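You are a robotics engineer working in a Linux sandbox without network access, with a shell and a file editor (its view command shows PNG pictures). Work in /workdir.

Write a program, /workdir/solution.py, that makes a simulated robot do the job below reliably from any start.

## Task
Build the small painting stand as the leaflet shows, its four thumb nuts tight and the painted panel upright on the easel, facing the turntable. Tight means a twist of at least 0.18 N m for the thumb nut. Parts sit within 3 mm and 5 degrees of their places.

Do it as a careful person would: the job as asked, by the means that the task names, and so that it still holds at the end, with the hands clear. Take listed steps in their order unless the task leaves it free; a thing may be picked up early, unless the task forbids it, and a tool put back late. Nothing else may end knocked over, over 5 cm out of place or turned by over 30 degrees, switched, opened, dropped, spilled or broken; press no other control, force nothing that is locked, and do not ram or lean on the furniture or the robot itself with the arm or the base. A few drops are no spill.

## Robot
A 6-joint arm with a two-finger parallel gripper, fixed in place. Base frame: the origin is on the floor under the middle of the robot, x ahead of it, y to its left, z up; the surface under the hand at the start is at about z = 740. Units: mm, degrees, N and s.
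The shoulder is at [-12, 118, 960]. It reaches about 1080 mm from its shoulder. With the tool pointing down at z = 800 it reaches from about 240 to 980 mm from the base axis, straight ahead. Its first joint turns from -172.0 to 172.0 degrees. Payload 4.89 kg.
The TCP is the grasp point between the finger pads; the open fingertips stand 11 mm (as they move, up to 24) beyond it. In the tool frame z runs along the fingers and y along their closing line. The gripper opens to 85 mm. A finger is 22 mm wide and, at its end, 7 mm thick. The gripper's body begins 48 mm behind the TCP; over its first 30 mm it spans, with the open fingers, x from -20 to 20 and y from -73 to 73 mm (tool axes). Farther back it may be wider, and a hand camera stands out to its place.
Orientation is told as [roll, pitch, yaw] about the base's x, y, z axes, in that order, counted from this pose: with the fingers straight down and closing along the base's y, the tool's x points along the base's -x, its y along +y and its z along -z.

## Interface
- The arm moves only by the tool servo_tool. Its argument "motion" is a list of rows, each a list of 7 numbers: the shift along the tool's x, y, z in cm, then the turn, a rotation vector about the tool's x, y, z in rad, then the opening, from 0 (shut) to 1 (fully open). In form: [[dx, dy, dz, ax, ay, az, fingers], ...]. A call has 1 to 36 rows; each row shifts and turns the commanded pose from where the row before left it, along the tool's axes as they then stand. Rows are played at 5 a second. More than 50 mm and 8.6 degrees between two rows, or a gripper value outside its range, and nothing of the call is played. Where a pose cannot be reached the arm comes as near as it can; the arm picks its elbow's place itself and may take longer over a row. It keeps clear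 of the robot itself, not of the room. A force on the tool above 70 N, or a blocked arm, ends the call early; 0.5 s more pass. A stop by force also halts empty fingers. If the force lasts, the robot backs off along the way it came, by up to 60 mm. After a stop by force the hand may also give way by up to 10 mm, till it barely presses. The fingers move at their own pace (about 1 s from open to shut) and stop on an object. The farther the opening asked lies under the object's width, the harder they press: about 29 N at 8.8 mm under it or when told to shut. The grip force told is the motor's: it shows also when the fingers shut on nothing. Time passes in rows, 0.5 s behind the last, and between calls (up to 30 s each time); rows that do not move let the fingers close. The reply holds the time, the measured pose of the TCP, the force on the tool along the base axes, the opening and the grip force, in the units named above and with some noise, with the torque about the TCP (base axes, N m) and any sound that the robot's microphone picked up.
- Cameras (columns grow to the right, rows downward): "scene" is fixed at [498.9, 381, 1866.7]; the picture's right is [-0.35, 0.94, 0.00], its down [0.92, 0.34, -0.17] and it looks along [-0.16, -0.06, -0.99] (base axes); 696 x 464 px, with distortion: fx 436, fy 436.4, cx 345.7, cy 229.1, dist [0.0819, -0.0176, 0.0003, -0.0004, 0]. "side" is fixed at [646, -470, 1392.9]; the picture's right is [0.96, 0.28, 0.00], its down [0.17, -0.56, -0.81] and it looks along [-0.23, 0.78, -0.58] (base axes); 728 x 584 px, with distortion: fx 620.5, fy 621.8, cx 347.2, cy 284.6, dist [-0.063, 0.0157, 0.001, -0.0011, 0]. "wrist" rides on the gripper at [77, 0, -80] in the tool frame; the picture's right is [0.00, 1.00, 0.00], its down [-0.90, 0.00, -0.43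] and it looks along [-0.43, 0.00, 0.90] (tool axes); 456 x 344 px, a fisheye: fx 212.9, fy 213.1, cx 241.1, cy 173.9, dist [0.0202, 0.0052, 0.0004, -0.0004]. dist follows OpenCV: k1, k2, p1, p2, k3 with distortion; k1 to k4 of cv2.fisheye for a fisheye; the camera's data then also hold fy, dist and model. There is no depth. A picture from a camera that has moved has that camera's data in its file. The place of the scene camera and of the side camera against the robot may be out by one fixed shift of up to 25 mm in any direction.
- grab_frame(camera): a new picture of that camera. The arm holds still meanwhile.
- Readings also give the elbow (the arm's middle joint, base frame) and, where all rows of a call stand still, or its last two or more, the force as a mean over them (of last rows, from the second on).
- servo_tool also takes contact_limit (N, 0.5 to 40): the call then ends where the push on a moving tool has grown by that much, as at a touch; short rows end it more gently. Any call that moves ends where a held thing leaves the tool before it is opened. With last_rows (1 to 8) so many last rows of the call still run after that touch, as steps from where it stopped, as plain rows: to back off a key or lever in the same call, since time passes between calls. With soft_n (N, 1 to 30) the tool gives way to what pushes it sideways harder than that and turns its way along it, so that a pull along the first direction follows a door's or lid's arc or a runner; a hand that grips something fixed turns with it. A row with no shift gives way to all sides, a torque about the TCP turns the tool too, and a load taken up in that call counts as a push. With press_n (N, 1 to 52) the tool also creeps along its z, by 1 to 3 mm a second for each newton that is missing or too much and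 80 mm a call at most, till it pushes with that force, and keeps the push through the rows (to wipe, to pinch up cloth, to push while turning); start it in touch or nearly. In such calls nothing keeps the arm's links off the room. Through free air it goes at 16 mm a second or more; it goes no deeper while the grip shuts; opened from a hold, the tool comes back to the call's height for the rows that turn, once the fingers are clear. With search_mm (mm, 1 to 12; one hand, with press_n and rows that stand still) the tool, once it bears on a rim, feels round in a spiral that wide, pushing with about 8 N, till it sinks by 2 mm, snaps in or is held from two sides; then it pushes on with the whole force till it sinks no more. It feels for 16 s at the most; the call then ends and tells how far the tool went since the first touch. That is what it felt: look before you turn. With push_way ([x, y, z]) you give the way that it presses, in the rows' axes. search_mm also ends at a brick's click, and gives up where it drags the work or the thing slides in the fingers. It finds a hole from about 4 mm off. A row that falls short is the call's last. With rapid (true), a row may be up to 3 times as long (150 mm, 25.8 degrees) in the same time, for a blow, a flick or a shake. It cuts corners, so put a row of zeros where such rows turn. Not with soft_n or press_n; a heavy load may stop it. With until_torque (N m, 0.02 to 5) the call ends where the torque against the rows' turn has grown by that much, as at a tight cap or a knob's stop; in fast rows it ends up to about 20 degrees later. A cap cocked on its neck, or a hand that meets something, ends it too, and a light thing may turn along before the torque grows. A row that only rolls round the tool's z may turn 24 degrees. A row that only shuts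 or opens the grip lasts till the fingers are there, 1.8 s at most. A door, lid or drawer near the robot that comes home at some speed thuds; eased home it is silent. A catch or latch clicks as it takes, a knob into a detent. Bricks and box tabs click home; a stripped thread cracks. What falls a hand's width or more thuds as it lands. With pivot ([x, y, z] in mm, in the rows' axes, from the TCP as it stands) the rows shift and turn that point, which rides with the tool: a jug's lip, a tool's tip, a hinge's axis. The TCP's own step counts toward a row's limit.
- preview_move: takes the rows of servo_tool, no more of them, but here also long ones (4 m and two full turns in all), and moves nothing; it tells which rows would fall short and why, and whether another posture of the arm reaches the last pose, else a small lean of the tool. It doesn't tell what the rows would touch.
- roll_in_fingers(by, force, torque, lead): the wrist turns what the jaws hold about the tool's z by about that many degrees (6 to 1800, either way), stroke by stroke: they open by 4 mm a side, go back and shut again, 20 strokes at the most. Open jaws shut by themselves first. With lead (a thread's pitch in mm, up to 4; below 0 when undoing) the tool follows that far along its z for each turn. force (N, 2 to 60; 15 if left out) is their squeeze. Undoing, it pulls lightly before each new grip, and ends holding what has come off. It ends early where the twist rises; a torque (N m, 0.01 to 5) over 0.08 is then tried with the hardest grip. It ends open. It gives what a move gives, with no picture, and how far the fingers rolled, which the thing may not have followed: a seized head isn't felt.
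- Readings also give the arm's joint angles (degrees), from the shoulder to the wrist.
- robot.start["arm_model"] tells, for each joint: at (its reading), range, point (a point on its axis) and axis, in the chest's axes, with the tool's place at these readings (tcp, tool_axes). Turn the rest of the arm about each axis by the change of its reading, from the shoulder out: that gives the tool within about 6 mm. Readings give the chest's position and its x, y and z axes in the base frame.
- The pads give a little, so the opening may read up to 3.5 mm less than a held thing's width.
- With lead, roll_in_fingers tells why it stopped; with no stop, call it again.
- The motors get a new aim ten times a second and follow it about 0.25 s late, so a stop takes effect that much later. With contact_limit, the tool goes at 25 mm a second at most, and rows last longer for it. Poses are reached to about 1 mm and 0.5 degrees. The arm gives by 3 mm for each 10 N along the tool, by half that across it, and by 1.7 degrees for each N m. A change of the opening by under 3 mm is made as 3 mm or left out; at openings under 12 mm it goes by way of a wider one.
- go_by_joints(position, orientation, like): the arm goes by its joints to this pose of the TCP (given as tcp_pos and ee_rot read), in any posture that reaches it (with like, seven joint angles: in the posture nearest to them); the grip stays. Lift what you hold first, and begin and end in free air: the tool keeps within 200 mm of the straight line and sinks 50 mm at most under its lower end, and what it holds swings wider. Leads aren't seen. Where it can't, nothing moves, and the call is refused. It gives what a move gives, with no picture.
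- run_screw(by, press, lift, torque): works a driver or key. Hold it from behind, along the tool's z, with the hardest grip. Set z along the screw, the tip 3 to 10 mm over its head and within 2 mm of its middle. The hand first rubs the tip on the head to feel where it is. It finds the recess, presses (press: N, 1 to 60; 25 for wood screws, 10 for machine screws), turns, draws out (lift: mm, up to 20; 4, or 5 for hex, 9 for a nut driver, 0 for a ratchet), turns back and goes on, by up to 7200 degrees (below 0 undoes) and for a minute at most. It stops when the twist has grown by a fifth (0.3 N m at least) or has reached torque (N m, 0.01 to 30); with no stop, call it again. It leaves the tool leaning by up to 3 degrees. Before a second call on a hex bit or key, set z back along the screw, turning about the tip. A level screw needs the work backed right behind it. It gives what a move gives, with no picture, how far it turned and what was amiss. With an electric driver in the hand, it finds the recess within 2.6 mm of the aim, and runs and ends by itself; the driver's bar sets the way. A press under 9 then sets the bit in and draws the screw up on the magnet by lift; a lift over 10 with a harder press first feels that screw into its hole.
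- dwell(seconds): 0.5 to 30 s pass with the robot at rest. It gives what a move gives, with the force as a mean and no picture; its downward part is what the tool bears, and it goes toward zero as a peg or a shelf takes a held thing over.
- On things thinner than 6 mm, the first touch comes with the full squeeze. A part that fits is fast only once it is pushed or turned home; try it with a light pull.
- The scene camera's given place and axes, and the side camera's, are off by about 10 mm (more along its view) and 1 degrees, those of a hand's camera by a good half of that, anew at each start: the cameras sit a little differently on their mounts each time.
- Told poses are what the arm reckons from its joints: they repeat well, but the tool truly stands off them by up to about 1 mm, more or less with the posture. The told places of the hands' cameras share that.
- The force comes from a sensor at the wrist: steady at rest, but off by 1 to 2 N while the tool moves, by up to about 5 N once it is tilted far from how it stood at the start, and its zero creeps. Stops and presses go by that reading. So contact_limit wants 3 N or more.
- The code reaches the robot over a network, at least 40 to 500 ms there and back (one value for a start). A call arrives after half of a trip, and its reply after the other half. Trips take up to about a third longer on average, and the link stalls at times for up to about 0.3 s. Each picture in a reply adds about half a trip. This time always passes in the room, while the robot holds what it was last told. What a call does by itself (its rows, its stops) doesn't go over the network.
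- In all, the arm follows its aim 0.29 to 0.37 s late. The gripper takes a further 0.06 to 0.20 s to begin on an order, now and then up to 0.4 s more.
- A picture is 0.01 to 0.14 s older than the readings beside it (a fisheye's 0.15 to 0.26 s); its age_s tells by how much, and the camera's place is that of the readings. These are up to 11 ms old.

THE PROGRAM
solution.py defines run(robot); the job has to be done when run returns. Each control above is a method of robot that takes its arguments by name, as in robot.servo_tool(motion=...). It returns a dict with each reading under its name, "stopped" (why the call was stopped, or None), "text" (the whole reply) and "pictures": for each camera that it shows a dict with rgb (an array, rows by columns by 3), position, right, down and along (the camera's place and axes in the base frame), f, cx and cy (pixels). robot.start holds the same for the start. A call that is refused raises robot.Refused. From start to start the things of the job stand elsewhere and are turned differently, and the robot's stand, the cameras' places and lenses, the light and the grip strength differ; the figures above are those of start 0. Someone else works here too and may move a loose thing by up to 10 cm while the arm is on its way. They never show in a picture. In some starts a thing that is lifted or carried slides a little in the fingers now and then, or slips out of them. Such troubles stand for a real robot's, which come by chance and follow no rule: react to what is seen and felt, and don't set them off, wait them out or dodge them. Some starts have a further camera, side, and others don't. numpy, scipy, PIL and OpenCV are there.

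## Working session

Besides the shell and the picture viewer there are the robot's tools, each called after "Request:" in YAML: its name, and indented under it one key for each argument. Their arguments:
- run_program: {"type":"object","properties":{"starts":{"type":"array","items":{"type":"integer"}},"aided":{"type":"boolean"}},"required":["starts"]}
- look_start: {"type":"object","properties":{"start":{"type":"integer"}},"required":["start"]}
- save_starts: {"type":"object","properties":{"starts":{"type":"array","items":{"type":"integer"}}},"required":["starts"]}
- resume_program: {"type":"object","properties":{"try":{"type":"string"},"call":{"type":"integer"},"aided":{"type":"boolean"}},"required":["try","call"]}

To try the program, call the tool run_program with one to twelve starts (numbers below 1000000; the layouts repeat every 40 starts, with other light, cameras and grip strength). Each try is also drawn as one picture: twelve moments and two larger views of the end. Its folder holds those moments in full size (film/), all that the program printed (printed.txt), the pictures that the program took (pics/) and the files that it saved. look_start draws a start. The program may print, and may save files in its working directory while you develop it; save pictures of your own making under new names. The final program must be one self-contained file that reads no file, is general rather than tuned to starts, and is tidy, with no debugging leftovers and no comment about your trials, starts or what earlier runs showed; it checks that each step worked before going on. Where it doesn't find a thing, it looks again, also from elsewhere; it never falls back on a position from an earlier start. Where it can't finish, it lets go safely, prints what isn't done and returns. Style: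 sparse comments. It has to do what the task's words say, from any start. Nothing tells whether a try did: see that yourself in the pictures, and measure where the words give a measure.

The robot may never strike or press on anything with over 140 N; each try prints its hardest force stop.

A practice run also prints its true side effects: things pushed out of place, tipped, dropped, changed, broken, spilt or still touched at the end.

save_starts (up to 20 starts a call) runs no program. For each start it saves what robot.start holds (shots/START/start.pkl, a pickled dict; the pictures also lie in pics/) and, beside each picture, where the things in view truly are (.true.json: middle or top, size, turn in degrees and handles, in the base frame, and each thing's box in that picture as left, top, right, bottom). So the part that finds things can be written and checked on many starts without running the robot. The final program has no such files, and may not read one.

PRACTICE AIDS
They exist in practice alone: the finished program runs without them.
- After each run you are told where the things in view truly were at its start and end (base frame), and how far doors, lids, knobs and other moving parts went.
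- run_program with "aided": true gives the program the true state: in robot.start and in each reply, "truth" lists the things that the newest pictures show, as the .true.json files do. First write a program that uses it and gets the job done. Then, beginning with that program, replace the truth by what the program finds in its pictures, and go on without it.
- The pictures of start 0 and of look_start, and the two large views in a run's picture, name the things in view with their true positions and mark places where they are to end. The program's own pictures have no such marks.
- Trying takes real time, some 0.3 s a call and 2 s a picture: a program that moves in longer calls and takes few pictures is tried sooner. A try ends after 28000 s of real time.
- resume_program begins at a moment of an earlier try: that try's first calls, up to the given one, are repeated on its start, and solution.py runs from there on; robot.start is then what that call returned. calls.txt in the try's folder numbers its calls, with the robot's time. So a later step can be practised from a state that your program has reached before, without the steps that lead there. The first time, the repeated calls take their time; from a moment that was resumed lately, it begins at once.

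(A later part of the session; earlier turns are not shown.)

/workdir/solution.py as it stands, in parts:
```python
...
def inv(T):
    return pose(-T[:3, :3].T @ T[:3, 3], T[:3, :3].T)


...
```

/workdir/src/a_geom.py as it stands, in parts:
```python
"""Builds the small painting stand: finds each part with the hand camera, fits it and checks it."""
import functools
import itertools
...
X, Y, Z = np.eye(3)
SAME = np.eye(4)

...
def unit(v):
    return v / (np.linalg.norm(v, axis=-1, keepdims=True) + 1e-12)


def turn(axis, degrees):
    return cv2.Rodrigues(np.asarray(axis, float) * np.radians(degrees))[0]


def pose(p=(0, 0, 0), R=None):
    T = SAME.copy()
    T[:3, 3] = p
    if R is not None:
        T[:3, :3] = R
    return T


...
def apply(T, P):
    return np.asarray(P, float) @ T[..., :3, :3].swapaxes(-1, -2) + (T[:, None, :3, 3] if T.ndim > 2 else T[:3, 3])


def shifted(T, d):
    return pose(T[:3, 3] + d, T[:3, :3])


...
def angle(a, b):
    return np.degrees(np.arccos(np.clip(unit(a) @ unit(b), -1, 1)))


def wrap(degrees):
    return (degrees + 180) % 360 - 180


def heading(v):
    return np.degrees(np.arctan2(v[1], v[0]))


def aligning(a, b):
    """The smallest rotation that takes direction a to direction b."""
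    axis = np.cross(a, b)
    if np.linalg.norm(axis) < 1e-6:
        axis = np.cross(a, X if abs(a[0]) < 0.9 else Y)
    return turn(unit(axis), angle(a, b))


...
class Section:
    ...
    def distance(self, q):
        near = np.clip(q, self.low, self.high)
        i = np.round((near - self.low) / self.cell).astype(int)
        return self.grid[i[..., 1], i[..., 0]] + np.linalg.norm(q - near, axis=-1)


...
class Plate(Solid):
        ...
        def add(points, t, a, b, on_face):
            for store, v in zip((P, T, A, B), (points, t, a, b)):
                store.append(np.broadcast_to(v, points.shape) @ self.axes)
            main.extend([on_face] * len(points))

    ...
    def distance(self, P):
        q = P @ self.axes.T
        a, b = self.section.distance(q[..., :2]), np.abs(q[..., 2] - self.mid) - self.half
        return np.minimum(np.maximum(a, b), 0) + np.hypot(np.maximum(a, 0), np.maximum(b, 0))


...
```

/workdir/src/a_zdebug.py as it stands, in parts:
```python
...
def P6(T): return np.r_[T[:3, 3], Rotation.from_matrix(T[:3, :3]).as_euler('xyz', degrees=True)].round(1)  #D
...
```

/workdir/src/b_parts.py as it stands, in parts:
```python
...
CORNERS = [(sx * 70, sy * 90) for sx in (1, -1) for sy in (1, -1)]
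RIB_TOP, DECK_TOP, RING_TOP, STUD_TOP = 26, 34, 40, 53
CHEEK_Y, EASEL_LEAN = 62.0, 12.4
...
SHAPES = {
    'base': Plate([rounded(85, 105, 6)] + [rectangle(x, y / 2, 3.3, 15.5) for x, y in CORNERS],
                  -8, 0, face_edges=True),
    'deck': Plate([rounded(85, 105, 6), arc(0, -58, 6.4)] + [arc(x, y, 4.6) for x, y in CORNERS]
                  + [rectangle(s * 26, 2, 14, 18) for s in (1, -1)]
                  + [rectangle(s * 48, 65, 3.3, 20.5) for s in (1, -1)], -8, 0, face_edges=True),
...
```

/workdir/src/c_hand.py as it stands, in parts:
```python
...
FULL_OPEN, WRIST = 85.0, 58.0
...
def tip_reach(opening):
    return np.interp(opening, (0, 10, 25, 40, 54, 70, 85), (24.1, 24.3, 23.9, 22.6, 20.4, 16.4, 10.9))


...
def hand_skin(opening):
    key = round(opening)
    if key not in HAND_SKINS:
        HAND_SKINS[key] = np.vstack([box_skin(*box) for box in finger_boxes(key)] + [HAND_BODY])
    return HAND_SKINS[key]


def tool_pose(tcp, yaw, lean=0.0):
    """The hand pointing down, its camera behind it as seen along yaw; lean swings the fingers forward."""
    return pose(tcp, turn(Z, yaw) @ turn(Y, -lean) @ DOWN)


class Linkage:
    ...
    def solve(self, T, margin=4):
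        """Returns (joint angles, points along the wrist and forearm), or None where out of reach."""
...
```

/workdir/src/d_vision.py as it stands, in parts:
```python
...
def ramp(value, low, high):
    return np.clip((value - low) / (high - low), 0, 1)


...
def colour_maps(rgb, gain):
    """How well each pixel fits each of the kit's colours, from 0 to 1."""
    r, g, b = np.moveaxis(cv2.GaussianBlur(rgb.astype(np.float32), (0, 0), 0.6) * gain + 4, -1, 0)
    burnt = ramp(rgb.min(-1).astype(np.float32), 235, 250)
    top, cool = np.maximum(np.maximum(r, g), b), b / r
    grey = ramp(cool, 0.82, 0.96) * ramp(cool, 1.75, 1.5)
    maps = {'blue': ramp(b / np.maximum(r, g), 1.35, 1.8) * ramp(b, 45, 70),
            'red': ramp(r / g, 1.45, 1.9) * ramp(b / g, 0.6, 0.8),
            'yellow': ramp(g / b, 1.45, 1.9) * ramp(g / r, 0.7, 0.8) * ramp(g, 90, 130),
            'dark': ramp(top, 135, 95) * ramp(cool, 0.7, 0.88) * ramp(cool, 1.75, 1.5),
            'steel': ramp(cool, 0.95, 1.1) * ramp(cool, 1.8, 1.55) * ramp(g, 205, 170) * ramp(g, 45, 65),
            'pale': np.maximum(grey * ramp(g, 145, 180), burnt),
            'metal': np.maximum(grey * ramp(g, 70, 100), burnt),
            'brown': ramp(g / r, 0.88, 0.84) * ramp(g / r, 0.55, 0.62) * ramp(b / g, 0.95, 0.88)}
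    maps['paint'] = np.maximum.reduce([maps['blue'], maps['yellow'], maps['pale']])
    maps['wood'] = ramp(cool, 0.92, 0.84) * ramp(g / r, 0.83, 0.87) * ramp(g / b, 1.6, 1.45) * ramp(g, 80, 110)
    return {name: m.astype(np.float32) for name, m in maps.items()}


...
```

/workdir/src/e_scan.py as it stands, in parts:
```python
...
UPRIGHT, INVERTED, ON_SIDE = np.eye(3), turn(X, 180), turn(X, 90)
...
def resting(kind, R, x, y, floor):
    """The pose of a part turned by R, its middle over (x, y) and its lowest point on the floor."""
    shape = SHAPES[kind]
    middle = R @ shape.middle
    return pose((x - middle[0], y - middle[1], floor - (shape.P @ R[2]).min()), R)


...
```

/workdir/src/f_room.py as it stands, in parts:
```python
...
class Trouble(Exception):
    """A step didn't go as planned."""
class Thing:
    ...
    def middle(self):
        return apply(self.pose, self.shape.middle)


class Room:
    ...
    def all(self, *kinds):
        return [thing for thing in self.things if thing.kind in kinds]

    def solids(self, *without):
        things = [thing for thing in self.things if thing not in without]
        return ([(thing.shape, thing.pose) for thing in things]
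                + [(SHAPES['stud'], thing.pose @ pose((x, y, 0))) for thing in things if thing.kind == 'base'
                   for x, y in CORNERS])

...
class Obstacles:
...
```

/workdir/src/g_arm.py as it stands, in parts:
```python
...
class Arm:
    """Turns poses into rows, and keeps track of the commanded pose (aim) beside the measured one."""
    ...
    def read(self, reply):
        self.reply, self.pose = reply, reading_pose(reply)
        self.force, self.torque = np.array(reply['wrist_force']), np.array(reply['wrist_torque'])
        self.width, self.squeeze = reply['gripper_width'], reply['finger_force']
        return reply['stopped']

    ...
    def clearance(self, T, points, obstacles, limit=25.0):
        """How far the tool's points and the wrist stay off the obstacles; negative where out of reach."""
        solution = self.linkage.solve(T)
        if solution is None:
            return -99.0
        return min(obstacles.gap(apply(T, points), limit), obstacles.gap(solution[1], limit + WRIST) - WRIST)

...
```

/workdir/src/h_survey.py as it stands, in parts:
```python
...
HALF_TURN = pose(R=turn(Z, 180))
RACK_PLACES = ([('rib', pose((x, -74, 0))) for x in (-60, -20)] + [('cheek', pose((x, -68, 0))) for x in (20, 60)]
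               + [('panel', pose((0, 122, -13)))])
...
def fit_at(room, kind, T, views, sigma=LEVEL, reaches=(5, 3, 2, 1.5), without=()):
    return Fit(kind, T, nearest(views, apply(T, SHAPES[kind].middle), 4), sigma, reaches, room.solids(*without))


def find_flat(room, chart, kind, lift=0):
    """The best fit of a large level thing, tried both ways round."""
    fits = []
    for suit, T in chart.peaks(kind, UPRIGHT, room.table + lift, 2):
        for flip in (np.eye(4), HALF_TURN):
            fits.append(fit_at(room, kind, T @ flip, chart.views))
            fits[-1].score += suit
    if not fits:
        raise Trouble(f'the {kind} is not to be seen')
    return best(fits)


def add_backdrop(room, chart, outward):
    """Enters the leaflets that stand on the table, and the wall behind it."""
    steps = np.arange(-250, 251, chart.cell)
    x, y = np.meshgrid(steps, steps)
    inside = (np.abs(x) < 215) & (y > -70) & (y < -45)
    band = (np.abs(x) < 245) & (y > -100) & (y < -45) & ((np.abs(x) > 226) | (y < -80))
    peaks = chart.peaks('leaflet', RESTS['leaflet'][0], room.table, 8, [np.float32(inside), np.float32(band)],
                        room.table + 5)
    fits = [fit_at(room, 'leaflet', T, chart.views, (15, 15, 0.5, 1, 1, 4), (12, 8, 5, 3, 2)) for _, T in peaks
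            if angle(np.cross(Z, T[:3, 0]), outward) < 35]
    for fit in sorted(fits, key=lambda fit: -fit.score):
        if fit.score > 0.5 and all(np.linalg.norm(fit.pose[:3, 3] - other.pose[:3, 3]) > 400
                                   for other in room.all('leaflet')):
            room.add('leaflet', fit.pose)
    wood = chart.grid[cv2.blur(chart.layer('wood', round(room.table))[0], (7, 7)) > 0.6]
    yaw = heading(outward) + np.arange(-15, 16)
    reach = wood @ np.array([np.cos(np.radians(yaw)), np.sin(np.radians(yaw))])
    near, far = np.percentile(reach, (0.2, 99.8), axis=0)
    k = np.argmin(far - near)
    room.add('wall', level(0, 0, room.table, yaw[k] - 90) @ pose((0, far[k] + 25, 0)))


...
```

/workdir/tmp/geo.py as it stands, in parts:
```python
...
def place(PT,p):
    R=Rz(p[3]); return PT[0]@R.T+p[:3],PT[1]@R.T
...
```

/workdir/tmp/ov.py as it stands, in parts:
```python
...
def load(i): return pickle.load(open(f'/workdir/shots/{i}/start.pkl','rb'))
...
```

View /workdir/tmp/a.png

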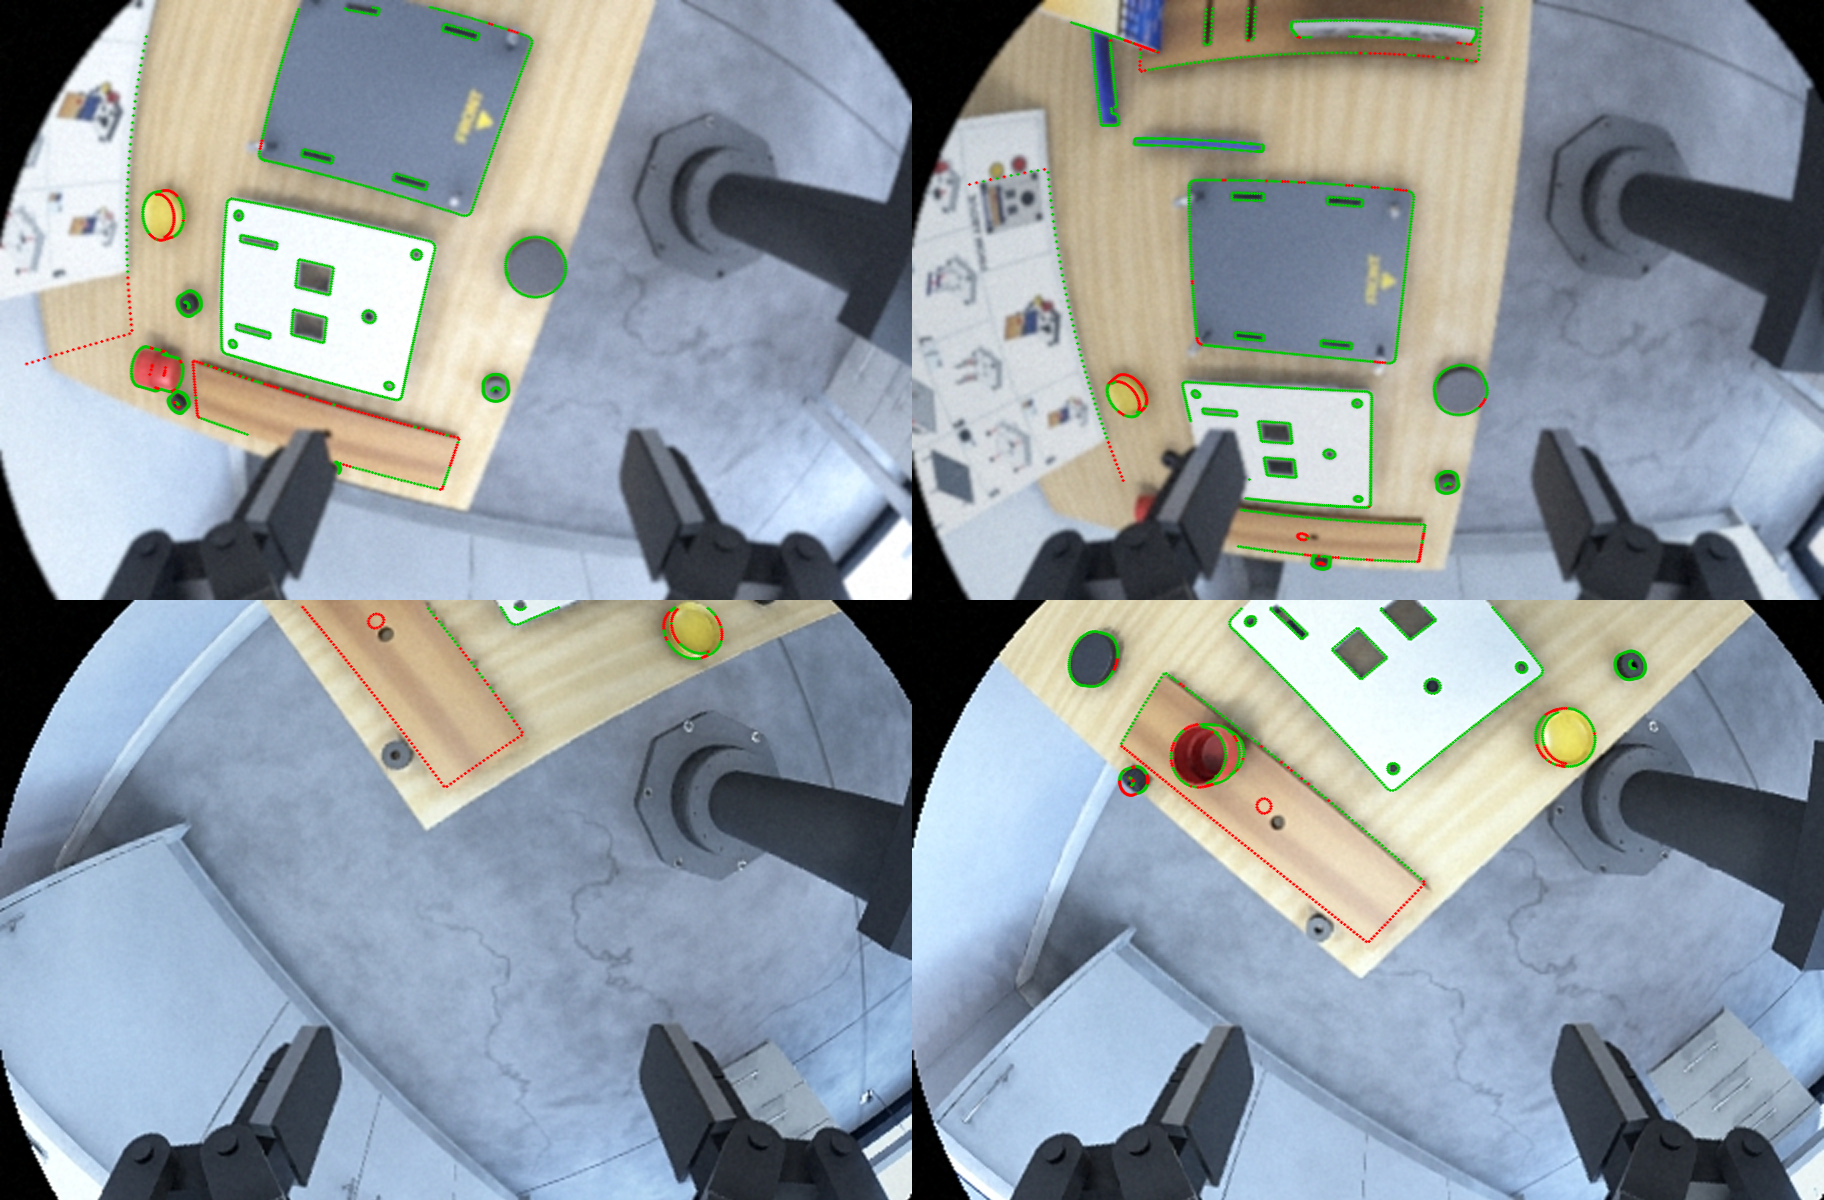

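```bash
cd /workdir && cat > tmp/ed.py <<'EOF'
def sub(f,a,b):
    f='/workdir/src/'+f
    s=open(f).read(); assert a in s,(f,a[:70]); open(f,'w').write(s.replace(a,b,1))
EOF
python3 - <<'EOF'
import sys; sys.path.insert(0,'tmp'); from ed import sub
sub('d_vision.py',"'dark': ramp(top, 135, 95) * ramp(cool, 0.7, 0.88) * ramp(cool, 1.75, 1.5),","'dark': ramp(top, 205, 150) * np.maximum(grey, ramp(top, 135, 95) * ramp(cool, 0.7, 0.88) * (cool < 1)),")
sub('h_survey.py',"fits.append(fit_at(room, kind, T @ flip, chart.views))","fits.append(fit_at(room, kind, T @ flip, chart.views, reaches=(9, 7, 5, 3, 2, 1.5)))")
sub('h_survey.py',"""            room.add('leaflet', fit.pose)
""","""            slid = [fit_at(room, 'leaflet', fit.pose @ pose((x, 0, 0)), chart.views, (8, 1, 0.5, 0.2, 0.2, 0.2), (6,))
                    for x in range(-120, 121, 20)]
            room.add('leaflet', best(slid).pose)
""")
sub('h_survey.py',"for flip in (np.eye(4), HALF_TURN):","for flip in (SAME, HALF_TURN):")
s=open('src/h_survey.py').read().replace('np.eye(4)','SAME'); open('src/h_survey.py','w').write(s)
EOF
cat > src/i_grips.py <<'EOF'


# ---------------------------------------------------------------- choosing a grip

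Grip = collections.namedtuple('Grip', 'pose width cost')
Seat = collections.namedtuple('Seat', 'pose depth')
Plan = collections.namedtuple('Plan', 'cost grip pick_opening pick seat place_opening')

# A point between the pads, the closing line, the width there, how far the fingertips may pass the point, a cost.
HOLDS = {
    'rib': [((0, y, 16), X, 6, (6, 2), abs(y) / 20) for y in (0, -15, 15, -30, 30, -45, 45, -58, 58)]
    + [((0, y, 13), Z, 26, (2,), 3 + abs(y) / 20) for y in (0, -15, 15)],
    'cheek': [((0, 9, 100), X, 6, (6,), 0), ((0, 7, 85), X, 6, (6,), 0.2), ((0, 5, 66), X, 6, (6,), 1),
              ((0, 0, 12), Y, 80, (2,), 4), ((0, 5, 62), unit(Y - 0.108 * Z), 34, (2,), 3)],
    'bar': [((x, 0, 14), Y, 6, (6, 2, -2), abs(x) / 20) for x in (0, -15, 15, -30, 30, -42, 42, -52, 52)]
    + [((x, 0, 11), Z, 22, (2, -1), 3 + abs(x) / 20) for x in (0, -25, 25)],
    'panel': [((x, 0, 160), Y, 4, (10, 2), abs(x) / 20) for x in (0, -25, 25)],
    'deck': [((0, 2, -4), X, 24, (8, 3), 0)],
    'ring': [((-0.5, 0, -3), X, 31, (2,), 0)],
    'nut': [((0, 0, 10), X, 26, (5.5, 2), 0)],
    'cup': [((0, 0, 40), X, 50, (8, 3), 0)],
    'dish': [((0, 0, 13), X, 52, (4, 1), 0)],
    'turntable': [((0, 0, 14), X, 54, (3.5, 1), 0)],
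}
BACK_OFF = 60


@functools.cache
def grips(kind):
    found = []
    for point, closing, width, depths, cost in HOLDS[kind]:
        across = unit(np.cross(closing, Y if abs(closing[0]) > 0.9 else X))
        for degrees, y, k in itertools.product(range(0, 360, 10), (closing, -closing), range(len(depths))):
            z = turn(closing, degrees) @ across
            T = pose(point + (depths[k] - tip_reach(width)) * z, np.c_[np.cross(y, z), y, z])
            if kind not in ('deck', 'ring') or z[2] < -0.999:
                found.append(Grip(T, width, cost + 1.2 * k))
    return found


def twins(kind, T):
    """The poses that leave the part looking the same."""
    if SHAPES[kind].round:
        if T[2, 2] < 0.999:
            T = T @ pose(R=turn(Z, heading(T[2, :2]) - 90))
        return [T @ pose(R=turn(Z, spin)) for spin in range(0, 360, 15)]
    return [T, T @ HALF_TURN] if kind in ('rib', 'bar') else [T]


def upward(T):
    """The way that a part leaves its place."""
    return T[:3, 2] if T[2, 2] > 0.95 else Z


def backed(T, distance=BACK_OFF):
    return T @ pose((0, 0, -distance))


class Access:
    """The ways that the hand can get at a part in any of the given poses."""

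    def __init__(self, arm, room, thing, poses, lean_limit, lean_cost):
        self.arm, self.grips, self.known = arm, grips(thing.kind), {}
        self.obstacles = Obstacles(room.solids(thing), room.table)
        self.own = Obstacles([(thing.shape, SAME)])
        self.options = [(k, U) for k, T in enumerate(poses) for U in twins(thing.kind, T)]
        tools = np.array([U for _, U in self.options]) @ np.array([grip.pose for grip in self.grips])[:, None]
        lean = np.degrees(np.arccos(np.clip(-tools[..., 2, 2], -1, 1)))
        roll = np.degrees(np.arctan2(tools[..., 1, 0], tools[..., 0, 0])
                          - np.arctan2(tools[..., 1, 3], tools[..., 0, 3]))
        self.costs = np.where(lean < lean_limit, lean * lean_cost + np.abs(wrap(roll - 180)) / 400, np.inf)

    def check(self, grip, U):
        """The cost of a tight fit and the opening to come in with."""
        T = U @ grip.pose
        others = [backed(T, 25), backed(T), shifted(T, 35 * upward(U))]
        if not all(self.arm.linkage.solve(V) for V in [T] + others):
            return np.inf, None
        options = []
        for extra, play in ((0, 14), (1, 8)):
            opening = min(grip.width + play, FULL_OPEN)
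            skin = hand_skin(opening)
            gap = self.arm.clearance(T, skin, self.obstacles, 6)
            if gap > 0.5:
                gap = min(gap, self.obstacles.gap(apply(T, hand_skin(grip.width)), 6),
                          *(self.arm.clearance(V, skin, self.obstacles, 8) - 1 for V in others))
            if gap > 0.5 and self.own.gap(apply(grip.pose, skin), 2) > 1:
                options.append((extra + 2.5 * ramp(gap, 5, 0.5), opening))
            if gap > 3.5 or gap < -3:
                break
        return min(options, default=(np.inf, None))

    def best(self, g):
        """For grip number g: the cost, the opening, the number of the pose and the part's pose as gripped."""
        found = (np.inf, None, None, None)
        for n in np.argsort(self.costs[g]):
            if self.costs[g, n] >= found[0] - 0.3:
                break
            k, U = self.options[n]
            cost, opening = self.check(self.grips[g], U)
            if cost + self.costs[g, n] < found[0]:
                found = (cost + self.costs[g, n], opening, k, U)
        return found


def plan_transfer(arm, room, thing, seats, lean_limit):
    """The cheapest way to take the part from where it lies to one of the seats, or None."""
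    source = Access(arm, room, thing, [thing.pose], 72, 0.05)
    target = Access(arm, room, thing, [seat.pose for seat in seats], lean_limit, 0.05 if lean_limit > 40 else 0.15)
    floor = source.costs.min(1) + target.costs.min(1) + [grip.cost for grip in source.grips]
    plan = None
    for g in np.argsort(floor):
        if floor[g] >= (plan.cost - 0.3 if plan else np.inf):
            break
        grip, (pick_cost, pick_opening, _, pick) = source.grips[g], source.best(g)
        if pick_opening:
            place_cost, place_opening, k, U = target.best(g)
            cost = grip.cost + pick_cost + place_cost
            if place_opening and (not plan or cost < plan.cost):
                plan = Plan(cost, grip, pick_opening, pick, Seat(U, seats[k].depth), place_opening)
    return plan


def stations(room, thing):
    """Places to set a part down for a new grip, as lists of seats, the more upright ones first."""
    kind, shape, obstacles = thing.kind, thing.shape, Obstacles(room.solids(thing))
    rack, spots = room.all('rack')[0].pose, []
    for x, y, space in sorted(room.spots, key=lambda s: abs(np.hypot(*s[:2]) - 600) / 4 - min(s[2], 110)):
        if space > shape.radius and all(np.hypot(x - a, y - b) > 90 for a, b in spots) and len(spots) < 4:
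            if obstacles.gap(np.array([(x, y, room.table + 8)]), 200) > shape.radius + 10:
                spots.append((x, y))

    def on_table(R, yaws):
        return [Seat(resting(kind, turn(Z, yaw) @ R, x, y, room.table), 0) for x, y in spots for yaw in yaws]

    def in_rack(places, depth):
        parts = Obstacles(room.solids(thing, *room.all('rack')))
        return [Seat(rack @ T, depth) for T in places if parts.gap(apply(rack @ T, shape.P)) > 5]

    if shape.round:
        return [on_table(UPRIGHT, [0]), on_table(ON_SIDE, range(0, 360, 30))]
    own_places = [T for other, T in RACK_PLACES if other == kind]
    if kind in ('cheek', 'panel'):
        return [in_rack(own_places, 13)]
    if kind in ('bar', 'rib'):
        lying = SAME if kind == 'bar' else pose(R=turn(Z, 90))
        on_end = [resting(kind, turn(Y, a) @ lying[:3, :3], x, slot[1, 3], slot[2, 3])
                  for slot in BAR_SLOTS for x in (-30, 0, 30) for a in (90, -90)]
        return [in_rack(own_places or BAR_SLOTS, 7), on_table(UPRIGHT, range(0, 180, 30)), in_rack(on_end, 7)]
    return [on_table(UPRIGHT, range(0, 360, 45))]
EOF
sed -i 's/^import functools/import collections\nimport functools/' src/a_geom.py
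cat > src/j_steps.py <<'EOF'


# ---------------------------------------------------------------- the leaflet's steps

Step = collections.namedtuple('Step', 'kind support seat depth')
STEPS = ([Step('rib', 'base', pose((x, 0, 0)), 5) for x in (70, -70)]
         + [Step('deck', 'base', pose((0, 0, DECK_TOP)), 27), Step('ring', 'base', pose((70, 0, RING_TOP)), 19)]
         + [Step('nut', 'base', pose((x, y, RING_TOP if x > 0 else DECK_TOP)), 0) for x, y in CORNERS]
         + [Step('cheek', 'deck', pose((x, CHEEK_Y, 0)), 12) for x in (48, -48)]
         + [Step('bar', 'deck', pose((0, CHEEK_Y + y, z)), 20) for y, z in ((28.9, 28), (10.5, 100))]
         + [Step('cup', 'ring', pose((46, -40, -26)), 26), Step('dish', 'ring', pose((40, 40, -6)), 6),
            Step('turntable', 'deck', pose((0, -58, -8)), 8),
            Step('panel', 'deck', pose((0, 35.8, 10.4), turn(X, -EASEL_LEAN)), 18)])
EOF
cat > tmp/t5.py <<'EOF'
exec(open('/workdir/tmp/dev.py').read())
import time
class R: pass
for i in map(int,sys.argv[1:]):
    s=pickle.load(open(f'/workdir/shots/{i}/start.pkl','rb')); r=R(); r.start=s
    items,table,fix=pickle.load(open(f'/workdir/tmp/room{i}.pkl','rb'))
    arm=Arm(r); room=Room(table); room.spots=pickle.load(open(f'/workdir/tmp/spots{i}.pkl','rb'))
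    for k,T in items: room.add(k,T)
    out=[]
    for st in STEPS:
        t=time.time()
        seat=Seat(room.all(st.support)[0].pose@st.seat,st.depth)
        lim=3 if st.kind=='nut' else 35
        opts=[(plan_transfer(arm,room,th,[seat],lim),th) for th in room.all(st.kind) if th.seat is None]
        p,th=min(opts,key=lambda o:o[0].cost if o[0] else 99); txt=st.kind
        for n in range(3):
            if p: break
            for j,seats in enumerate(stations(room,th)):
                q=seats and plan_transfer(arm,room,th,seats,60)
                if q: break
            if not q: txt+=' STUCK'; break
            txt+=f' [st{j} c{q.cost:.1f} l{angle((q.pick@q.grip.pose)[:3,2],-Z):.0f}/{angle((q.seat.pose@q.grip.pose)[:3,2],-Z):.0f}]'
            th.pose=q.seat.pose; p=plan_transfer(arm,room,th,[seat],lim)
        if p: txt+=f' c{p.cost:.1f} l{angle((p.pick@p.grip.pose)[:3,2],-Z):.0f}/{angle((p.seat.pose@p.grip.pose)[:3,2],-Z):.0f}'
        th.pose=seat.pose; th.seat=st
        out.append(txt+f' {time.time()-t:.0f}s')
    print(i,'; '.join(out))
EOF
python3 tmp/t4.py 6 22 8 3 ; timeout 500 python3 tmp/t5.py 6 8 3
```

```text
6 30s table 741.4 nuts 4 leaf [[994.0, 146.0, -45.0], [582.0, 632.0, -41.0], [775.0, 779.0, -45.0]] | bar[-0.  0. -5.] tilt 2/0 dyaw 0 ; dish[ 0. -1.  6.] tilt 175/0 dyaw -71 ; nut[-1.  1.  2.] tilt 6/47 dyaw 94
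22 29s table 738.4 nuts 4 leaf [[1021.0, 186.0, -89.0], [1247.0, -8.0, -90.0]] | 
8 36s table 739.8 nuts 4 leaf [[957.0, 39.0, -45.0], [493.0, 598.0, -45.0], [704.0, 703.0, -45.0]] | 
3 33s table 740.5 nuts 4 leaf [[470.0, 676.0, -48.0], [992.0, 76.0, -45.0], [739.0, 737.0, -45.0]] | dish[  9. -18.  21.] tilt 89/32 dyaw -115
6 rib c0.2 l0/0 1s; rib c2.5 l0/0 0s; deck c0.3 l0/0 0s; ring c2.5 l0/0 0s; nut c0.6 l6/0 2s; nut c1.1 l0/0 2s; nut c1.1 l1/0 1s; nut c1.1 l2/0 1s; cheek c0.2 l0/0 0s; cheek c0.2 l0/0 0s; bar c0.3 l1/0 8s; bar STUCK 35s; cup c0.1 l1/0 0s; dish [st1 c5.9 l35/50] [st0 c5.1 l40/50] c1.1 l0/0 8s; turntable c3.9 l8/10 8s; panel c2.2 l2/12 0s
8 rib c0.1 l0/0 1s; rib c2.8 l1/0 1s; deck c0.5 l0/0 0s; ring c2.7 l0/0 0s; nut c0.9 l1/0 3s; nut c1.0 l1/0 2s; nut c1.1 l1/0 1s; nut c1.3 l2/0 1s; cheek c0.4 l0/0 0s; cheek c0.4 l0/0 0s; bar c0.4 l2/0 0s; bar STUCK 1s; cup c0.1 l1/0 0s; dish c1.7 l7/0 2s; turntable c1.8 l3/0 4s; panel c2.3 l1/12 0s
3 rib c0.1 l0/0 1s; rib c2.6 l0/0 1s; deck c0.1 l0/0 0s; ring c2.4 l0/0 0s; nut c0.6 l0/0 3s; nut c1.0 l0/0 4s; nut c1.3 l1/0 3s; nut c1.4 l1/0 1s; cheek c0.1 l0/0 0s; cheek c0.1 l0/0 0s; bar c0.3 l0/0 10s; bar [st0 c10.5 l30/30] c1.6 l0/0 32s; cup c0.0 l0/0 0s; dish [st0 c8.2 l48/50] c1.1 l0/0 3s; turntable c1.5 l2/0 3s; panel c2.4 l3/12 0s
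```

```bash
cd /workdir && python3 - <<'EOF'
import sys; sys.path.insert(0,'tmp'); from ed import sub
f='i_grips.py'
sub(f,"[((x, 0, 11), Z, 22, (2, -1), 3 + abs(x) / 20) for x in (0, -25, 25)]","[((x, 0, 11), Z, 22, (2, -1, -4), 3) for x in (0, -30, 30, -45, 45, -55, 55)]")
sub(f,"[((0, y, 13), Z, 26, (2,), 3 + abs(y) / 20) for y in (0, -15, 15)]","[((0, y, 13), Z, 26, (2, -1, -4), 3) for y in (0, -18, 18)]")
sub(f,"((0, 0, 12), Y, 80, (2,), 4), ((0, 5, 62), unit(Y - 0.108 * Z), 34, (2,), 3)]","((0, 4.5, 62), unit(Y - 0.108 * Z), 33, (2, -1, -4), 3)]")
sub(f,"""        others = [backed(T, 25), backed(T), shifted(T, 35 * upward(U))]
""","""        if self.obstacles.gap(apply(T, hand_skin(grip.width + 8)[::23]), 1) < 0.5:
            return np.inf, None
        others = [backed(T, 25), backed(T), shifted(T, 35 * upward(U))]
""")
sub(f,"self.arm, self.grips, self.known = arm, grips(thing.kind), {}","self.arm, self.grips, self.best = arm, grips(thing.kind), functools.cache(self.best)")
sub(f,"""def plan_transfer(arm, room, thing, seats, lean_limit):
    \"\"\"The cheapest way to take the part from where it lies to one of the seats, or None.\"\"\"
    source = Access(arm, room, thing, [thing.pose], 72, 0.05)
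    target = Access(arm, room, thing, [seat.pose for seat in seats], lean_limit, 0.05 if lean_limit > 40 else 0.15)
""","""def plan_transfer(source, target, seats):
    \"\"\"The cheapest way to take a part from where it lies to one of the seats, or None.\"\"\"
""")
s=open('src/'+f).read()
s+='''

def plan_move(arm, room, thing, seat):
    """A plan that takes the part to its seat, else one that sets it down where it can be gripped better."""
    source = Access(arm, room, thing, [thing.pose], 72, 0.05)
    plan = plan_transfer(source, Access(arm, room, thing, [seat.pose], 3 if thing.kind == 'nut' else 24, 0.15), [seat])
    if plan:
        return plan, True
    for seats in filter(None, stations(room, thing)):
        plan = plan_transfer(source, Access(arm, room, thing, [s.pose for s in seats], 72, 0.05), seats)
        if plan:
            return plan, False
    raise Trouble('there is no room to grip it')
'''
open('src/'+f,'w').write(s)
s=open('tmp/t5.py').read()
a=s.index("        lim=3"); b=s.index("        th.pose=seat.pose")
s=s[:a]+'''        ob=lambda th:-Obstacles(room.solids(th,*room.all('rack','board'))).gap(th.middle[None]+(0,0,60),90)
        th=min([th for th in room.all(st.kind) if th.seat is None],key=ob); txt=st.kind
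        if th.kind=='bar' and abs(th.pose[2,3]-748)<6 and th.pose[2,2]>.9: th.pose[2,3]=table+11
        for n in range(4):
            try: q,direct=plan_move(arm,room,th,seat)
            except Trouble: txt+=' STUCK'; break
            txt+=f' [c{q.cost:.1f} l{angle((q.pick@q.grip.pose)[:3,2],-Z):.0f}/{angle((q.seat.pose@q.grip.pose)[:3,2],-Z):.0f} o{q.pick_opening:.0f}]'
            th.pose=q.seat.pose
            if direct: break
'''+s[b:]
open('tmp/t5.py','w').write(s)
EOF
timeout 500 python3 tmp/t5.py 6 8 3 21 22 35
```

```text
6 rib [c0.2 l0/0 o20] 0s; rib [c2.5 l0/0 o20] 0s; deck [c0.3 l0/0 o38] 0s; ring [c2.5 l0/0 o45] 0s; nut [c1.1 l1/0 o40] 1s; nut [c1.1 l0/0 o40] 1s; nut [c1.1 l2/0 o40] 1s; nut [c0.6 l6/0 o40] 0s; cheek [c0.2 l0/0 o20] 0s; cheek [c0.2 l0/0 o20] 0s; bar [c0.3 l1/0 o20] 1s; bar [c11.2 l38/40 o20] [c1.5 l0/0 o20] 7s; cup [c0.1 l1/0 o64] 0s; dish [c5.4 l25/60 o66] [c5.1 l40/50 o66] [c1.1 l0/0 o66] 13s; turntable [c3.9 l8/10 o68] 8s; panel [c2.2 l2/12 o18] 0s
8 rib [c0.1 l0/0 o20] 0s; rib [c2.8 l1/0 o20] 0s; deck [c0.5 l0/0 o38] 0s; ring [c2.7 l0/0 o45] 0s; nut [c0.9 l1/0 o40] 0s; nut [c1.0 l1/0 o40] 0s; nut [c1.1 l1/0 o40] 0s; nut [c1.3 l2/0 o40] 1s; cheek [c0.4 l0/0 o20] 0s; cheek [c0.4 l0/0 o20] 0s; bar STUCK 1s; bar [c0.4 l2/0 o20] 0s; cup [c0.1 l1/0 o64] 0s; dish [c1.7 l7/0 o66] 1s; turntable [c1.8 l3/0 o68] 3s; panel [c2.3 l1/12 o18] 0s
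3 rib [c0.1 l0/0 o20] 0s; rib [c2.6 l0/0 o20] 0s; deck [c0.1 l0/0 o38] 0s; ring [c2.4 l0/0 o45] 0s; nut [c1.0 l0/0 o40] 1s; nut [c1.4 l1/0 o40] 1s; nut [c1.3 l1/0 o40] 1s; nut [c0.6 l0/0 o40] 0s; cheek [c0.1 l0/0 o20] 0s; cheek [c0.1 l0/0 o20] 0s; bar [c0.3 l0/0 o20] 0s; bar [c10.5 l30/30 o20] [c1.6 l0/0 o20] 3s; cup [c0.0 l0/0 o64] 0s; dish [c6.1 l32/60 o66] [c1.1 l0/0 o66] 3s; turntable [c1.5 l2/0 o68] 2s; panel [c2.4 l3/12 o18] 0s
21 rib [c0.2 l0/0 o20] 0s; rib [c2.5 l1/0 o20] 0s; deck [c0.3 l0/0 o38] 0s; ring [c2.6 l0/0 o45] 0s; nut [c1.3 l1/0 o40] 1s; nut [c1.5 l2/0 o40] 1s; nut [c1.4 l1/0 o40] 1s; nut [c1.8 l2/0 o40] 1s; cheek [c0.4 l0/0 o20] 0s; cheek [c0.4 l0/0 o20] 0s; bar [c9.7 l31/30 o20] [c1.4 l0/0 o20] 4s; bar [c13.4 l31/60 o30] [c3.1 l0/0 o36] [c3.1 l0/0 o36] [c3.1 l0/0 o36] 3s; cup [c0.1 l1/0 o64] 0s; dish [c1.4 l3/0 o66] 1s; turntable [c2.9 l0/0 o68] 3s; panel [c2.1 l1/12 o18] 0s
22 rib [c0.1 l1/0 o20] 0s; rib [c2.6 l0/0 o20] 0s; deck [c0.1 l0/0 o38] 0s; ring [c2.3 l0/0 o45] 0s; nut [c2.2 l10/10 o40] [c0.6 l0/0 o40] 27s; nut [c1.0 l2/0 o40] 1s; nut [c0.9 l3/0 o40] 0s; nut [c8.2 l30/30 o34] [c0.6 l0/0 o40] 11s; cheek [c0.1 l0/0 o20] 0s; cheek [c0.1 l0/0 o20] 0s; bar [c0.5 l1/0 o20] 0s; bar [c2.3 l1/0 o20] 0s; cup [c2.3 l25/20 o64] [c4.5 l50/40 o64] [c0.0 l0/0 o64] 0s; dish [c3.3 l7/10 o66] 2s; turntable [c1.5 l2/0 o68] 2s; panel [c2.4 l2/12 o18] 0s
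35 rib [c0.3 l0/0 o20] 0s; rib [c2.6 l2/0 o20] 0s; deck [c0.2 l0/0 o38] 0s; ring [c2.5 l0/0 o45] 0s; nut [c6.4 l56/30 o40] [c0.6 l0/0 o40] 32s; nut [c0.4 l2/0 o40] 0s; nut [c0.4 l2/0 o40] 0s; nut [c7.1 l49/40 o40] [c0.6 l0/0 o40] 16s; cheek [c0.3 l0/0 o20] 0s; cheek [c0.3 l0/0 o20] 0s; bar [c0.3 l2/0 o20] 0s; bar [c0.3 l1/0 o20] 0s; cup [c4.7 l19/70 o64] [c0.0 l0/0 o64] 0s; dish [c0.2 l1/0 o66] [c4.5 l60/30 o66] [c1.1 l0/0 o66] 2s; turntable [c1.5 l3/0 o68] 2s; panel [c2.2 l3/12 o18] 0s
```

```bash
cd /workdir && python3 - <<'EOF'
import sys; sys.path.insert(0,'tmp'); from ed import sub
f='i_grips.py'
sub(f,"""        for degrees, y, k in itertools.product(range(0, 360, 10), (closing, -closing), range(len(depths))):""",
"""        ways = [closing] if SHAPES[kind].round else [closing, -closing]
        for degrees, y, k in itertools.product(range(0, 360, 10), ways, range(len(depths))):""")
sub(f,"""        self.costs = np.where(lean < lean_limit, lean""","""        lowest = np.array([(T[:, 2, :3] @ hand_skin(grip.width + 8)[::3].T).min(1) + T[:, 2, 3]
                           for T, grip in zip(tools, self.grips)])
        lean[lowest < room.table + 0.5] = np.inf
        self.costs = np.where(lean < lean_limit, lean""")
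sub(f,"for n in np.argsort(self.costs[g]):","for n in np.argsort(self.costs[g])[:40]:")
sub(f,"""        on_end = [resting(kind, turn(Y, a) @ lying[:3, :3], x, slot[1, 3], slot[2, 3])
                  for slot in BAR_SLOTS for x in (-30, 0, 30) for a in (90, -90)]
        return [in_rack(own_places or BAR_SLOTS, 7), on_table(UPRIGHT, range(0, 180, 30)), in_rack(on_end, 7)]
""","""        on_end = [resting(kind, turn(Y, a) @ lying, x, *BAR_SLOTS[0][1:3, 3]) for x in (0, -30, 30) for a in (90, -90)]
        return [in_rack(own_places or BAR_SLOTS[:1], 7), on_table(UPRIGHT, range(0, 180, 30)), in_rack(on_end, 7),
                as_it_lies]
""")
sub(f,"lying = SAME if kind == 'bar' else pose(R=turn(Z, 90))","lying = UPRIGHT if kind == 'bar' else turn(Z, 90)")
sub(f,"""    if kind in ('cheek', 'panel'):
        return [in_rack(own_places, 13)]
""","""    as_it_lies = on_table(thing.pose[:3, :3], range(0, 360, 30))
    if kind in ('cheek', 'panel'):
        return [in_rack(own_places, 13), as_it_lies]
""")
sub(f,"    return [on_table(UPRIGHT, range(0, 360, 45))]","    return [as_it_lies]")
EOF
timeout 500 python3 tmp/t5.py 8 21 22 35 | tr ';' '\n' | grep -E "\] \[|STUCK| [0-9][0-9]s| [4-9]s"
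```

```text
 bar STUCK 4s
 bar [c9.7 l31/30 o20] [c1.4 l0/0 o20] 5s
 bar [c13.4 l31/60 o30] [c6.7 l70/20 o20] 3s
 nut [c2.2 l10/10 o40] [c0.6 l0/0 o40] 7s
 nut [c8.2 l30/30 o34] [c0.6 l0/0 o40] 4s
 cup [c2.3 l25/20 o64] [c4.5 l50/40 o64] [c0.0 l0/0 o64] 1s
 nut [c6.4 l56/30 o40] [c0.6 l0/0 o40] 7s
 nut [c7.1 l49/40 o40] [c0.6 l0/0 o40] 3s
 cup [c4.7 l19/70 o64] [c0.0 l0/0 o64] 0s
 dish [c0.2 l1/0 o66] [c4.5 l60/30 o66] [c1.1 l0/0 o66] 1s
```

```bash
cd /workdir && cat > tmp/t6.py <<'EOF'
exec(open('/workdir/tmp/dev.py').read())
class R: pass
i=8
s=pickle.load(open(f'/workdir/shots/{i}/start.pkl','rb')); r=R(); r.start=s
items,table,fix=pickle.load(open(f'/workdir/tmp/room{i}.pkl','rb'))
arm=Arm(r); room=Room(table); room.spots=pickle.load(open(f'/workdir/tmp/spots{i}.pkl','rb'))
for k,T in items:
    if k not in('rib','cheek'): room.add(k,T)
th=min(room.all('bar'),key=lambda t:t.middle[0]); rack=room.all('rack')[0]
print(table,P6(th.pose),th.middle,P6(inv(rack.pose)@th.pose), apply(inv(rack.pose),th.middle))
src=Access(arm,room,th,[th.pose],72,.05)
for g,gr in enumerate(src.grips):
    if gr.width==22 and src.costs[g].min()<0.6 and abs(gr.pose[0,3])>40:
        n=np.argmin(src.costs[g]); T=src.options[n][1]@gr.pose
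        print(gr.pose[:3,3],src.costs[g].min().round(2),src.best(g)[0],arm.linkage.solve(T) is not None,src.obstacles.gap(apply(T,hand_skin(30))).round(1),src.own.gap(apply(gr.pose,hand_skin(30))).round(1))
EOF
python3 tmp/t6.py | head -30
```

```text
739.8434707427172 [ 327.7  168.8  742.2   88.4   -0.1 -133.6] [319.71 176.44 742.48] [ -85.3 -109.2  -15.    88.2   -0.2  -88.6] [ -96.33 -109.47  -14.66]
[-45.   -21.98  11.  ] 0.13 inf False -9.0 4.0
[-45.   -24.98  11.  ] 0.13 inf False -6.0 4.0
[-45.   -27.98  11.  ] 0.13 inf False -5.1 4.3
[-45.   -21.98  11.  ] 0.48 inf False -9.0 4.0
[-45.   -24.98  11.  ] 0.48 inf False -6.0 4.0
[-45.   -27.98  11.  ] 0.48 inf False -5.1 4.3
[-40.66 -24.6   11.  ] 0.56 inf True -8.0 4.0
[-40.14 -27.55  11.  ] 0.56 inf True -5.1 4.0
[-40.66  24.6   11.  ] 0.54 inf True -8.2 4.0
[-40.14  27.55  11.  ] 0.54 inf True -5.3 4.0
[-45.    24.98  11.  ] 0.12 inf True -6.2 4.0
[-45.    27.98  11.  ] 0.12 inf True -3.5 4.3
[-45.    24.98  11.  ] 0.49 inf True -6.2 4.0
[-45.    27.98  11.  ] 0.49 inf True -3.5 4.3
[-49.34  24.6   11.  ] 0.55 inf True -8.3 4.0
[-49.86  27.55  11.  ] 0.55 inf True -5.4 4.0
[-49.34 -24.6   11.  ] 0.55 inf False -5.1 4.0
[-49.86 -27.55  11.  ] 0.55 inf False -5.1 4.0
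[ 45.   -24.98  11.  ] 0.12 inf True -6.2 4.0
[ 45.   -27.98  11.  ] 0.12 inf True -3.5 4.3
[ 45.   -24.98  11.  ] 0.49 inf True -6.2 4.0
[ 45.   -27.98  11.  ] 0.49 inf True -3.5 4.3
[ 49.34 -24.6   11.  ] 0.55 inf True -8.3 4.0
[ 49.86 -27.55  11.  ] 0.55 inf True -5.4 4.0
[49.34 24.6  11.  ] 0.55 inf False -5.1 4.0
[49.86 27.55 11.  ] 0.55 inf False -5.1 4.0
[45.   21.98 11.  ] 0.13 inf False -9.0 4.0
[45.   24.98 11.  ] 0.13 inf False -6.0 4.0
[45.   27.98 11.  ] 0.13 inf False -5.1 4.3
```

```bash
cd /workdir && python3 - <<'EOF'
import sys; sys.path.insert(0,'tmp'); from ed import sub
f='i_grips.py'
s=open('src/'+f).read()
a=s.index("# A point between"); b=s.index("def twins")
s=s[:a]+'''# A point between the pads, the closing line, the width there, how far the fingertips may pass the point, a cost.
HOLDS = {
    'rib': [((0, y, 16), X, 6, 6, abs(y) / 20) for y in (0, -15, 15, -30, 30, -45, 45, -58, 58)]
    + [((0, y, 13), Z, 26, 2, 3) for y in (0, -18, 18, -68, 68)],
    'cheek': [((0, 9, 100), X, 6, 6, 0), ((0, 7, 85), X, 6, 6, 0.2), ((0, 5, 66), X, 6, 6, 1),
              ((0, 4.5, 62), unit(Y - 0.108 * Z), 33, 2, 3)],
    'bar': [((x, 0, 14), Y, 6, 6, abs(x) / 20) for x in (0, -15, 15, -30, 30, -42, 42, -52, 52)]
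    + [((x, 0, 11), Z, 22, 2, 3 + abs(x) / 50) for x in (0, -30, 30, -60, 60)],
    'panel': [((x, 0, 160), Y, 4, 10, abs(x) / 20) for x in (0, -25, 25)],
    'deck': [((0, 2, -4), X, 24, 8, 0)],
    'ring': [((-0.5, 0, -3), X, 31, 2, 0)],
    'nut': [((0, 0, 10), X, 26, 5.5, 0)],
    'cup': [((0, 0, 40), X, 50, 8, 0)],
    'dish': [((0, 0, 13), X, 52, 4, 0)],
    'turntable': [((0, 0, 14), X, 54, 3.5, 0)],
}
BACK_OFF = 60


@functools.cache
def grips(kind):
    found, shape = [], SHAPES[kind]
    for point, closing, width, depth, cost in HOLDS[kind]:
        across, tip = unit(np.cross(closing, Y if abs(closing[0]) > 0.9 else X)), tip_reach(width)
        pad = np.array([(x, width / 2 - 1, tip - z) for x in range(-9, 10, 2) for z in np.arange(0.5, 30)])
        ways = [closing] if shape.round else [closing, -closing]
        for degrees, y, short in itertools.product(range(0, 360, 10), ways, (0, 2.5, 5)):
            z = turn(closing, degrees) @ across
            T = pose(point + (depth - short - tip) * z, np.c_[np.cross(y, z), y, z])
            area = 2 * min((shape.distance(apply(T, pad * (1, side, 1))) < 0).sum() for side in (1, -1))
            if area > 24 and (kind not in ('deck', 'ring') or z[2] < -0.999):
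                found.append(Grip(T, width, cost + 0.4 * short + 2 * ramp(area, 90, 24)))
    return found


'''+s[b:]
open('src/'+f,'w').write(s)
s=open('tmp/t5.py').read()
s=s.replace("        for n in range(4):","        if th.kind=='bar' and abs(th.pose[2,2])<.2: th.pose=resting('bar',aligning(th.pose[:3,1]*np.sign(th.pose[2,1]),Z)@th.pose[:3,:3],*th.middle[:2],table)\n        for n in range(4):")
open('tmp/t5.py','w').write(s)
EOF
timeout 500 python3 tmp/t5.py 8 3 21
```

```text
8 rib [c0.1 l0/0 o20] 2s; rib [c2.8 l1/0 o20] 0s; deck [c0.5 l0/0 o38] 0s; ring [c2.7 l0/0 o45] 0s; nut [c1.0 l1/0 o40] 0s; nut [c1.1 l1/0 o40] 0s; nut [c1.1 l1/0 o40] 0s; nut [c1.4 l2/0 o40] 0s; cheek [c0.4 l0/0 o20] 1s; cheek [c0.4 l0/0 o20] 0s; bar STUCK 3s; bar [c0.4 l2/0 o20] 0s; cup [c0.1 l1/0 o64] 0s; dish [c1.7 l7/0 o66] 1s; turntable [c1.8 l3/0 o68] 2s; panel [c2.3 l1/12 o18] 0s
3 rib [c0.1 l0/0 o20] 0s; rib [c2.6 l0/0 o20] 0s; deck [c0.1 l0/0 o38] 0s; ring [c2.4 l0/0 o45] 0s; nut [c1.1 l0/0 o40] 0s; nut [c1.5 l1/0 o40] 1s; nut [c1.8 l1/0 o40] 1s; nut [c0.7 l0/0 o40] 0s; cheek [c0.1 l0/0 o20] 0s; cheek [c0.1 l0/0 o20] 0s; bar [c0.3 l0/0 o20] 0s; bar [c13.6 l40/40 o20] [c2.2 l0/0 o20] 3s; cup [c0.0 l0/0 o64] 0s; dish [c6.1 l32/60 o66] [c1.1 l0/0 o66] 1s; turntable [c1.5 l2/0 o68] 1s; panel [c2.4 l3/12 o18] 0s
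21 rib [c0.2 l0/0 o20] 0s; rib [c2.5 l1/0 o20] 0s; deck [c0.3 l0/0 o38] 0s; ring [c2.6 l0/0 o45] 0s; nut [c1.8 l1/0 o40] 1s; nut [c1.5 l2/0 o40] 0s; nut [c2.2 l1/0 o40] 1s; nut [c2.7 l2/0 o40] 1s; cheek [c0.4 l0/0 o20] 0s; cheek [c0.4 l0/0 o20] 0s; bar [c13.1 l31/30 o14] [c2.1 l0/0 o20] 4s; bar STUCK 2s; cup [c0.1 l1/0 o64] 0s; dish [c1.4 l3/0 o66] 1s; turntable [c2.8 l0/0 o68] 1s; panel [c2.1 l1/12 o18] 0s
```

```bash
cd /workdir && cat >> tmp/t6.py <<'EOF'
print('----')
L=arm.linkage; print(L.foot,L.upper,L.fore,L.offset,L.wrist,L.hand,L.limits)
for x,y in ((319,176),(300,156),(280,135)):
    for lean in (-20,-10,0,10,20):
        T=tool_pose((x,y,765),46,lean); s=L.solve(T); print(x,y,lean,None if s is None else s[0].round(), end=' | ')
    print()
EOF
python3 tmp/t6.py | sed -n '/----/,$p'
```

```text
----
[ 59.9   0.1 960.1] 424.9975727642772 392.0178938378775 134.00580000000002 99.8917 242.01622 [[-170.  170.]
 [ -95.  112.]
 [   2.  164.]
 [ -66.  273.]
 [-170.  170.]
 [-175.  175.]]
319 176 -20 [ 17.  14. 140. 136. 100. -28.] | 319 176 -10 [ 13.  10. 147. 148.  95. -32.] | 319 176 0 [  9.   9. 154. 162.  90. -37.] | 319 176 10 None | 319 176 20 None | 
300 156 -20 [ 15.  11. 144. 138. 100. -30.] | 300 156 -10 [ 10.   7. 151. 150.  96. -35.] | 300 156 0 None | 300 156 10 None | 300 156 20 None | 
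280 135 -20 [ 12.   8. 148. 140. 101. -33.] | 280 135 -10 [  7.   4. 155. 152.  96. -39.] | 280 135 0 None | 280 135 10 None | 280 135 20 None | 
```

```bash
cd /workdir && python3 - <<'EOF'
s=open('tmp/t6.py').read()
s=s[:s.index("src=Access")]+'''
th.pose=resting('bar',aligning(th.pose[:3,1]*np.sign(th.pose[2,1]),Z)@th.pose[:3,:3],*th.middle[:2],table)
src=Access(arm,room,th,[th.pose],72,.05)
for g,gr in enumerate(src.grips):
    if gr.width==22 and src.costs[g].min()<2 and abs(gr.pose[0,3])>45:
        n=np.argmin(src.costs[g]); T=src.options[n][1]@gr.pose
        if T[0,3]<310 and arm.linkage.solve(T): print(gr.pose[:3,3],src.costs[g].min().round(2),src.best(g)[0],src.obstacles.gap(apply(T,hand_skin(30))).round(1),src.own.gap(apply(gr.pose,hand_skin(30))).round(1), [arm.clearance(V,hand_skin(30),src.obstacles) for V in (T,backed(T,25),backed(T))])
'''
open('tmp/t6.py','w').write(s)
EOF
python3 tmp/t6.py | head -30
```

```text
739.8434707427172 [ 327.7  168.8  742.2   88.4   -0.1 -133.6] [319.71 176.44 742.48] [ -85.3 -109.2  -15.    88.2   -0.2  -88.6] [ -96.33 -109.47  -14.66]
[-51.63 -23.    11.  ] 1.05 inf 0.4 4.0 [np.float64(0.4257526894739385), np.float64(7.2551915149655315), 25.0]
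[-51.63 -23.    11.  ] 1.4 inf 0.4 4.0 [np.float64(0.4257526894739385), np.float64(7.2551915149655315), 25.0]
[51.63 23.   11.  ] 1.05 inf 0.4 4.0 [np.float64(0.4257526894739385), np.float64(7.2551915149655315), 25.0]
[51.63 23.   11.  ] 1.4 inf 0.4 4.0 [np.float64(0.4257526894739385), np.float64(7.2551915149655315), 25.0]
```

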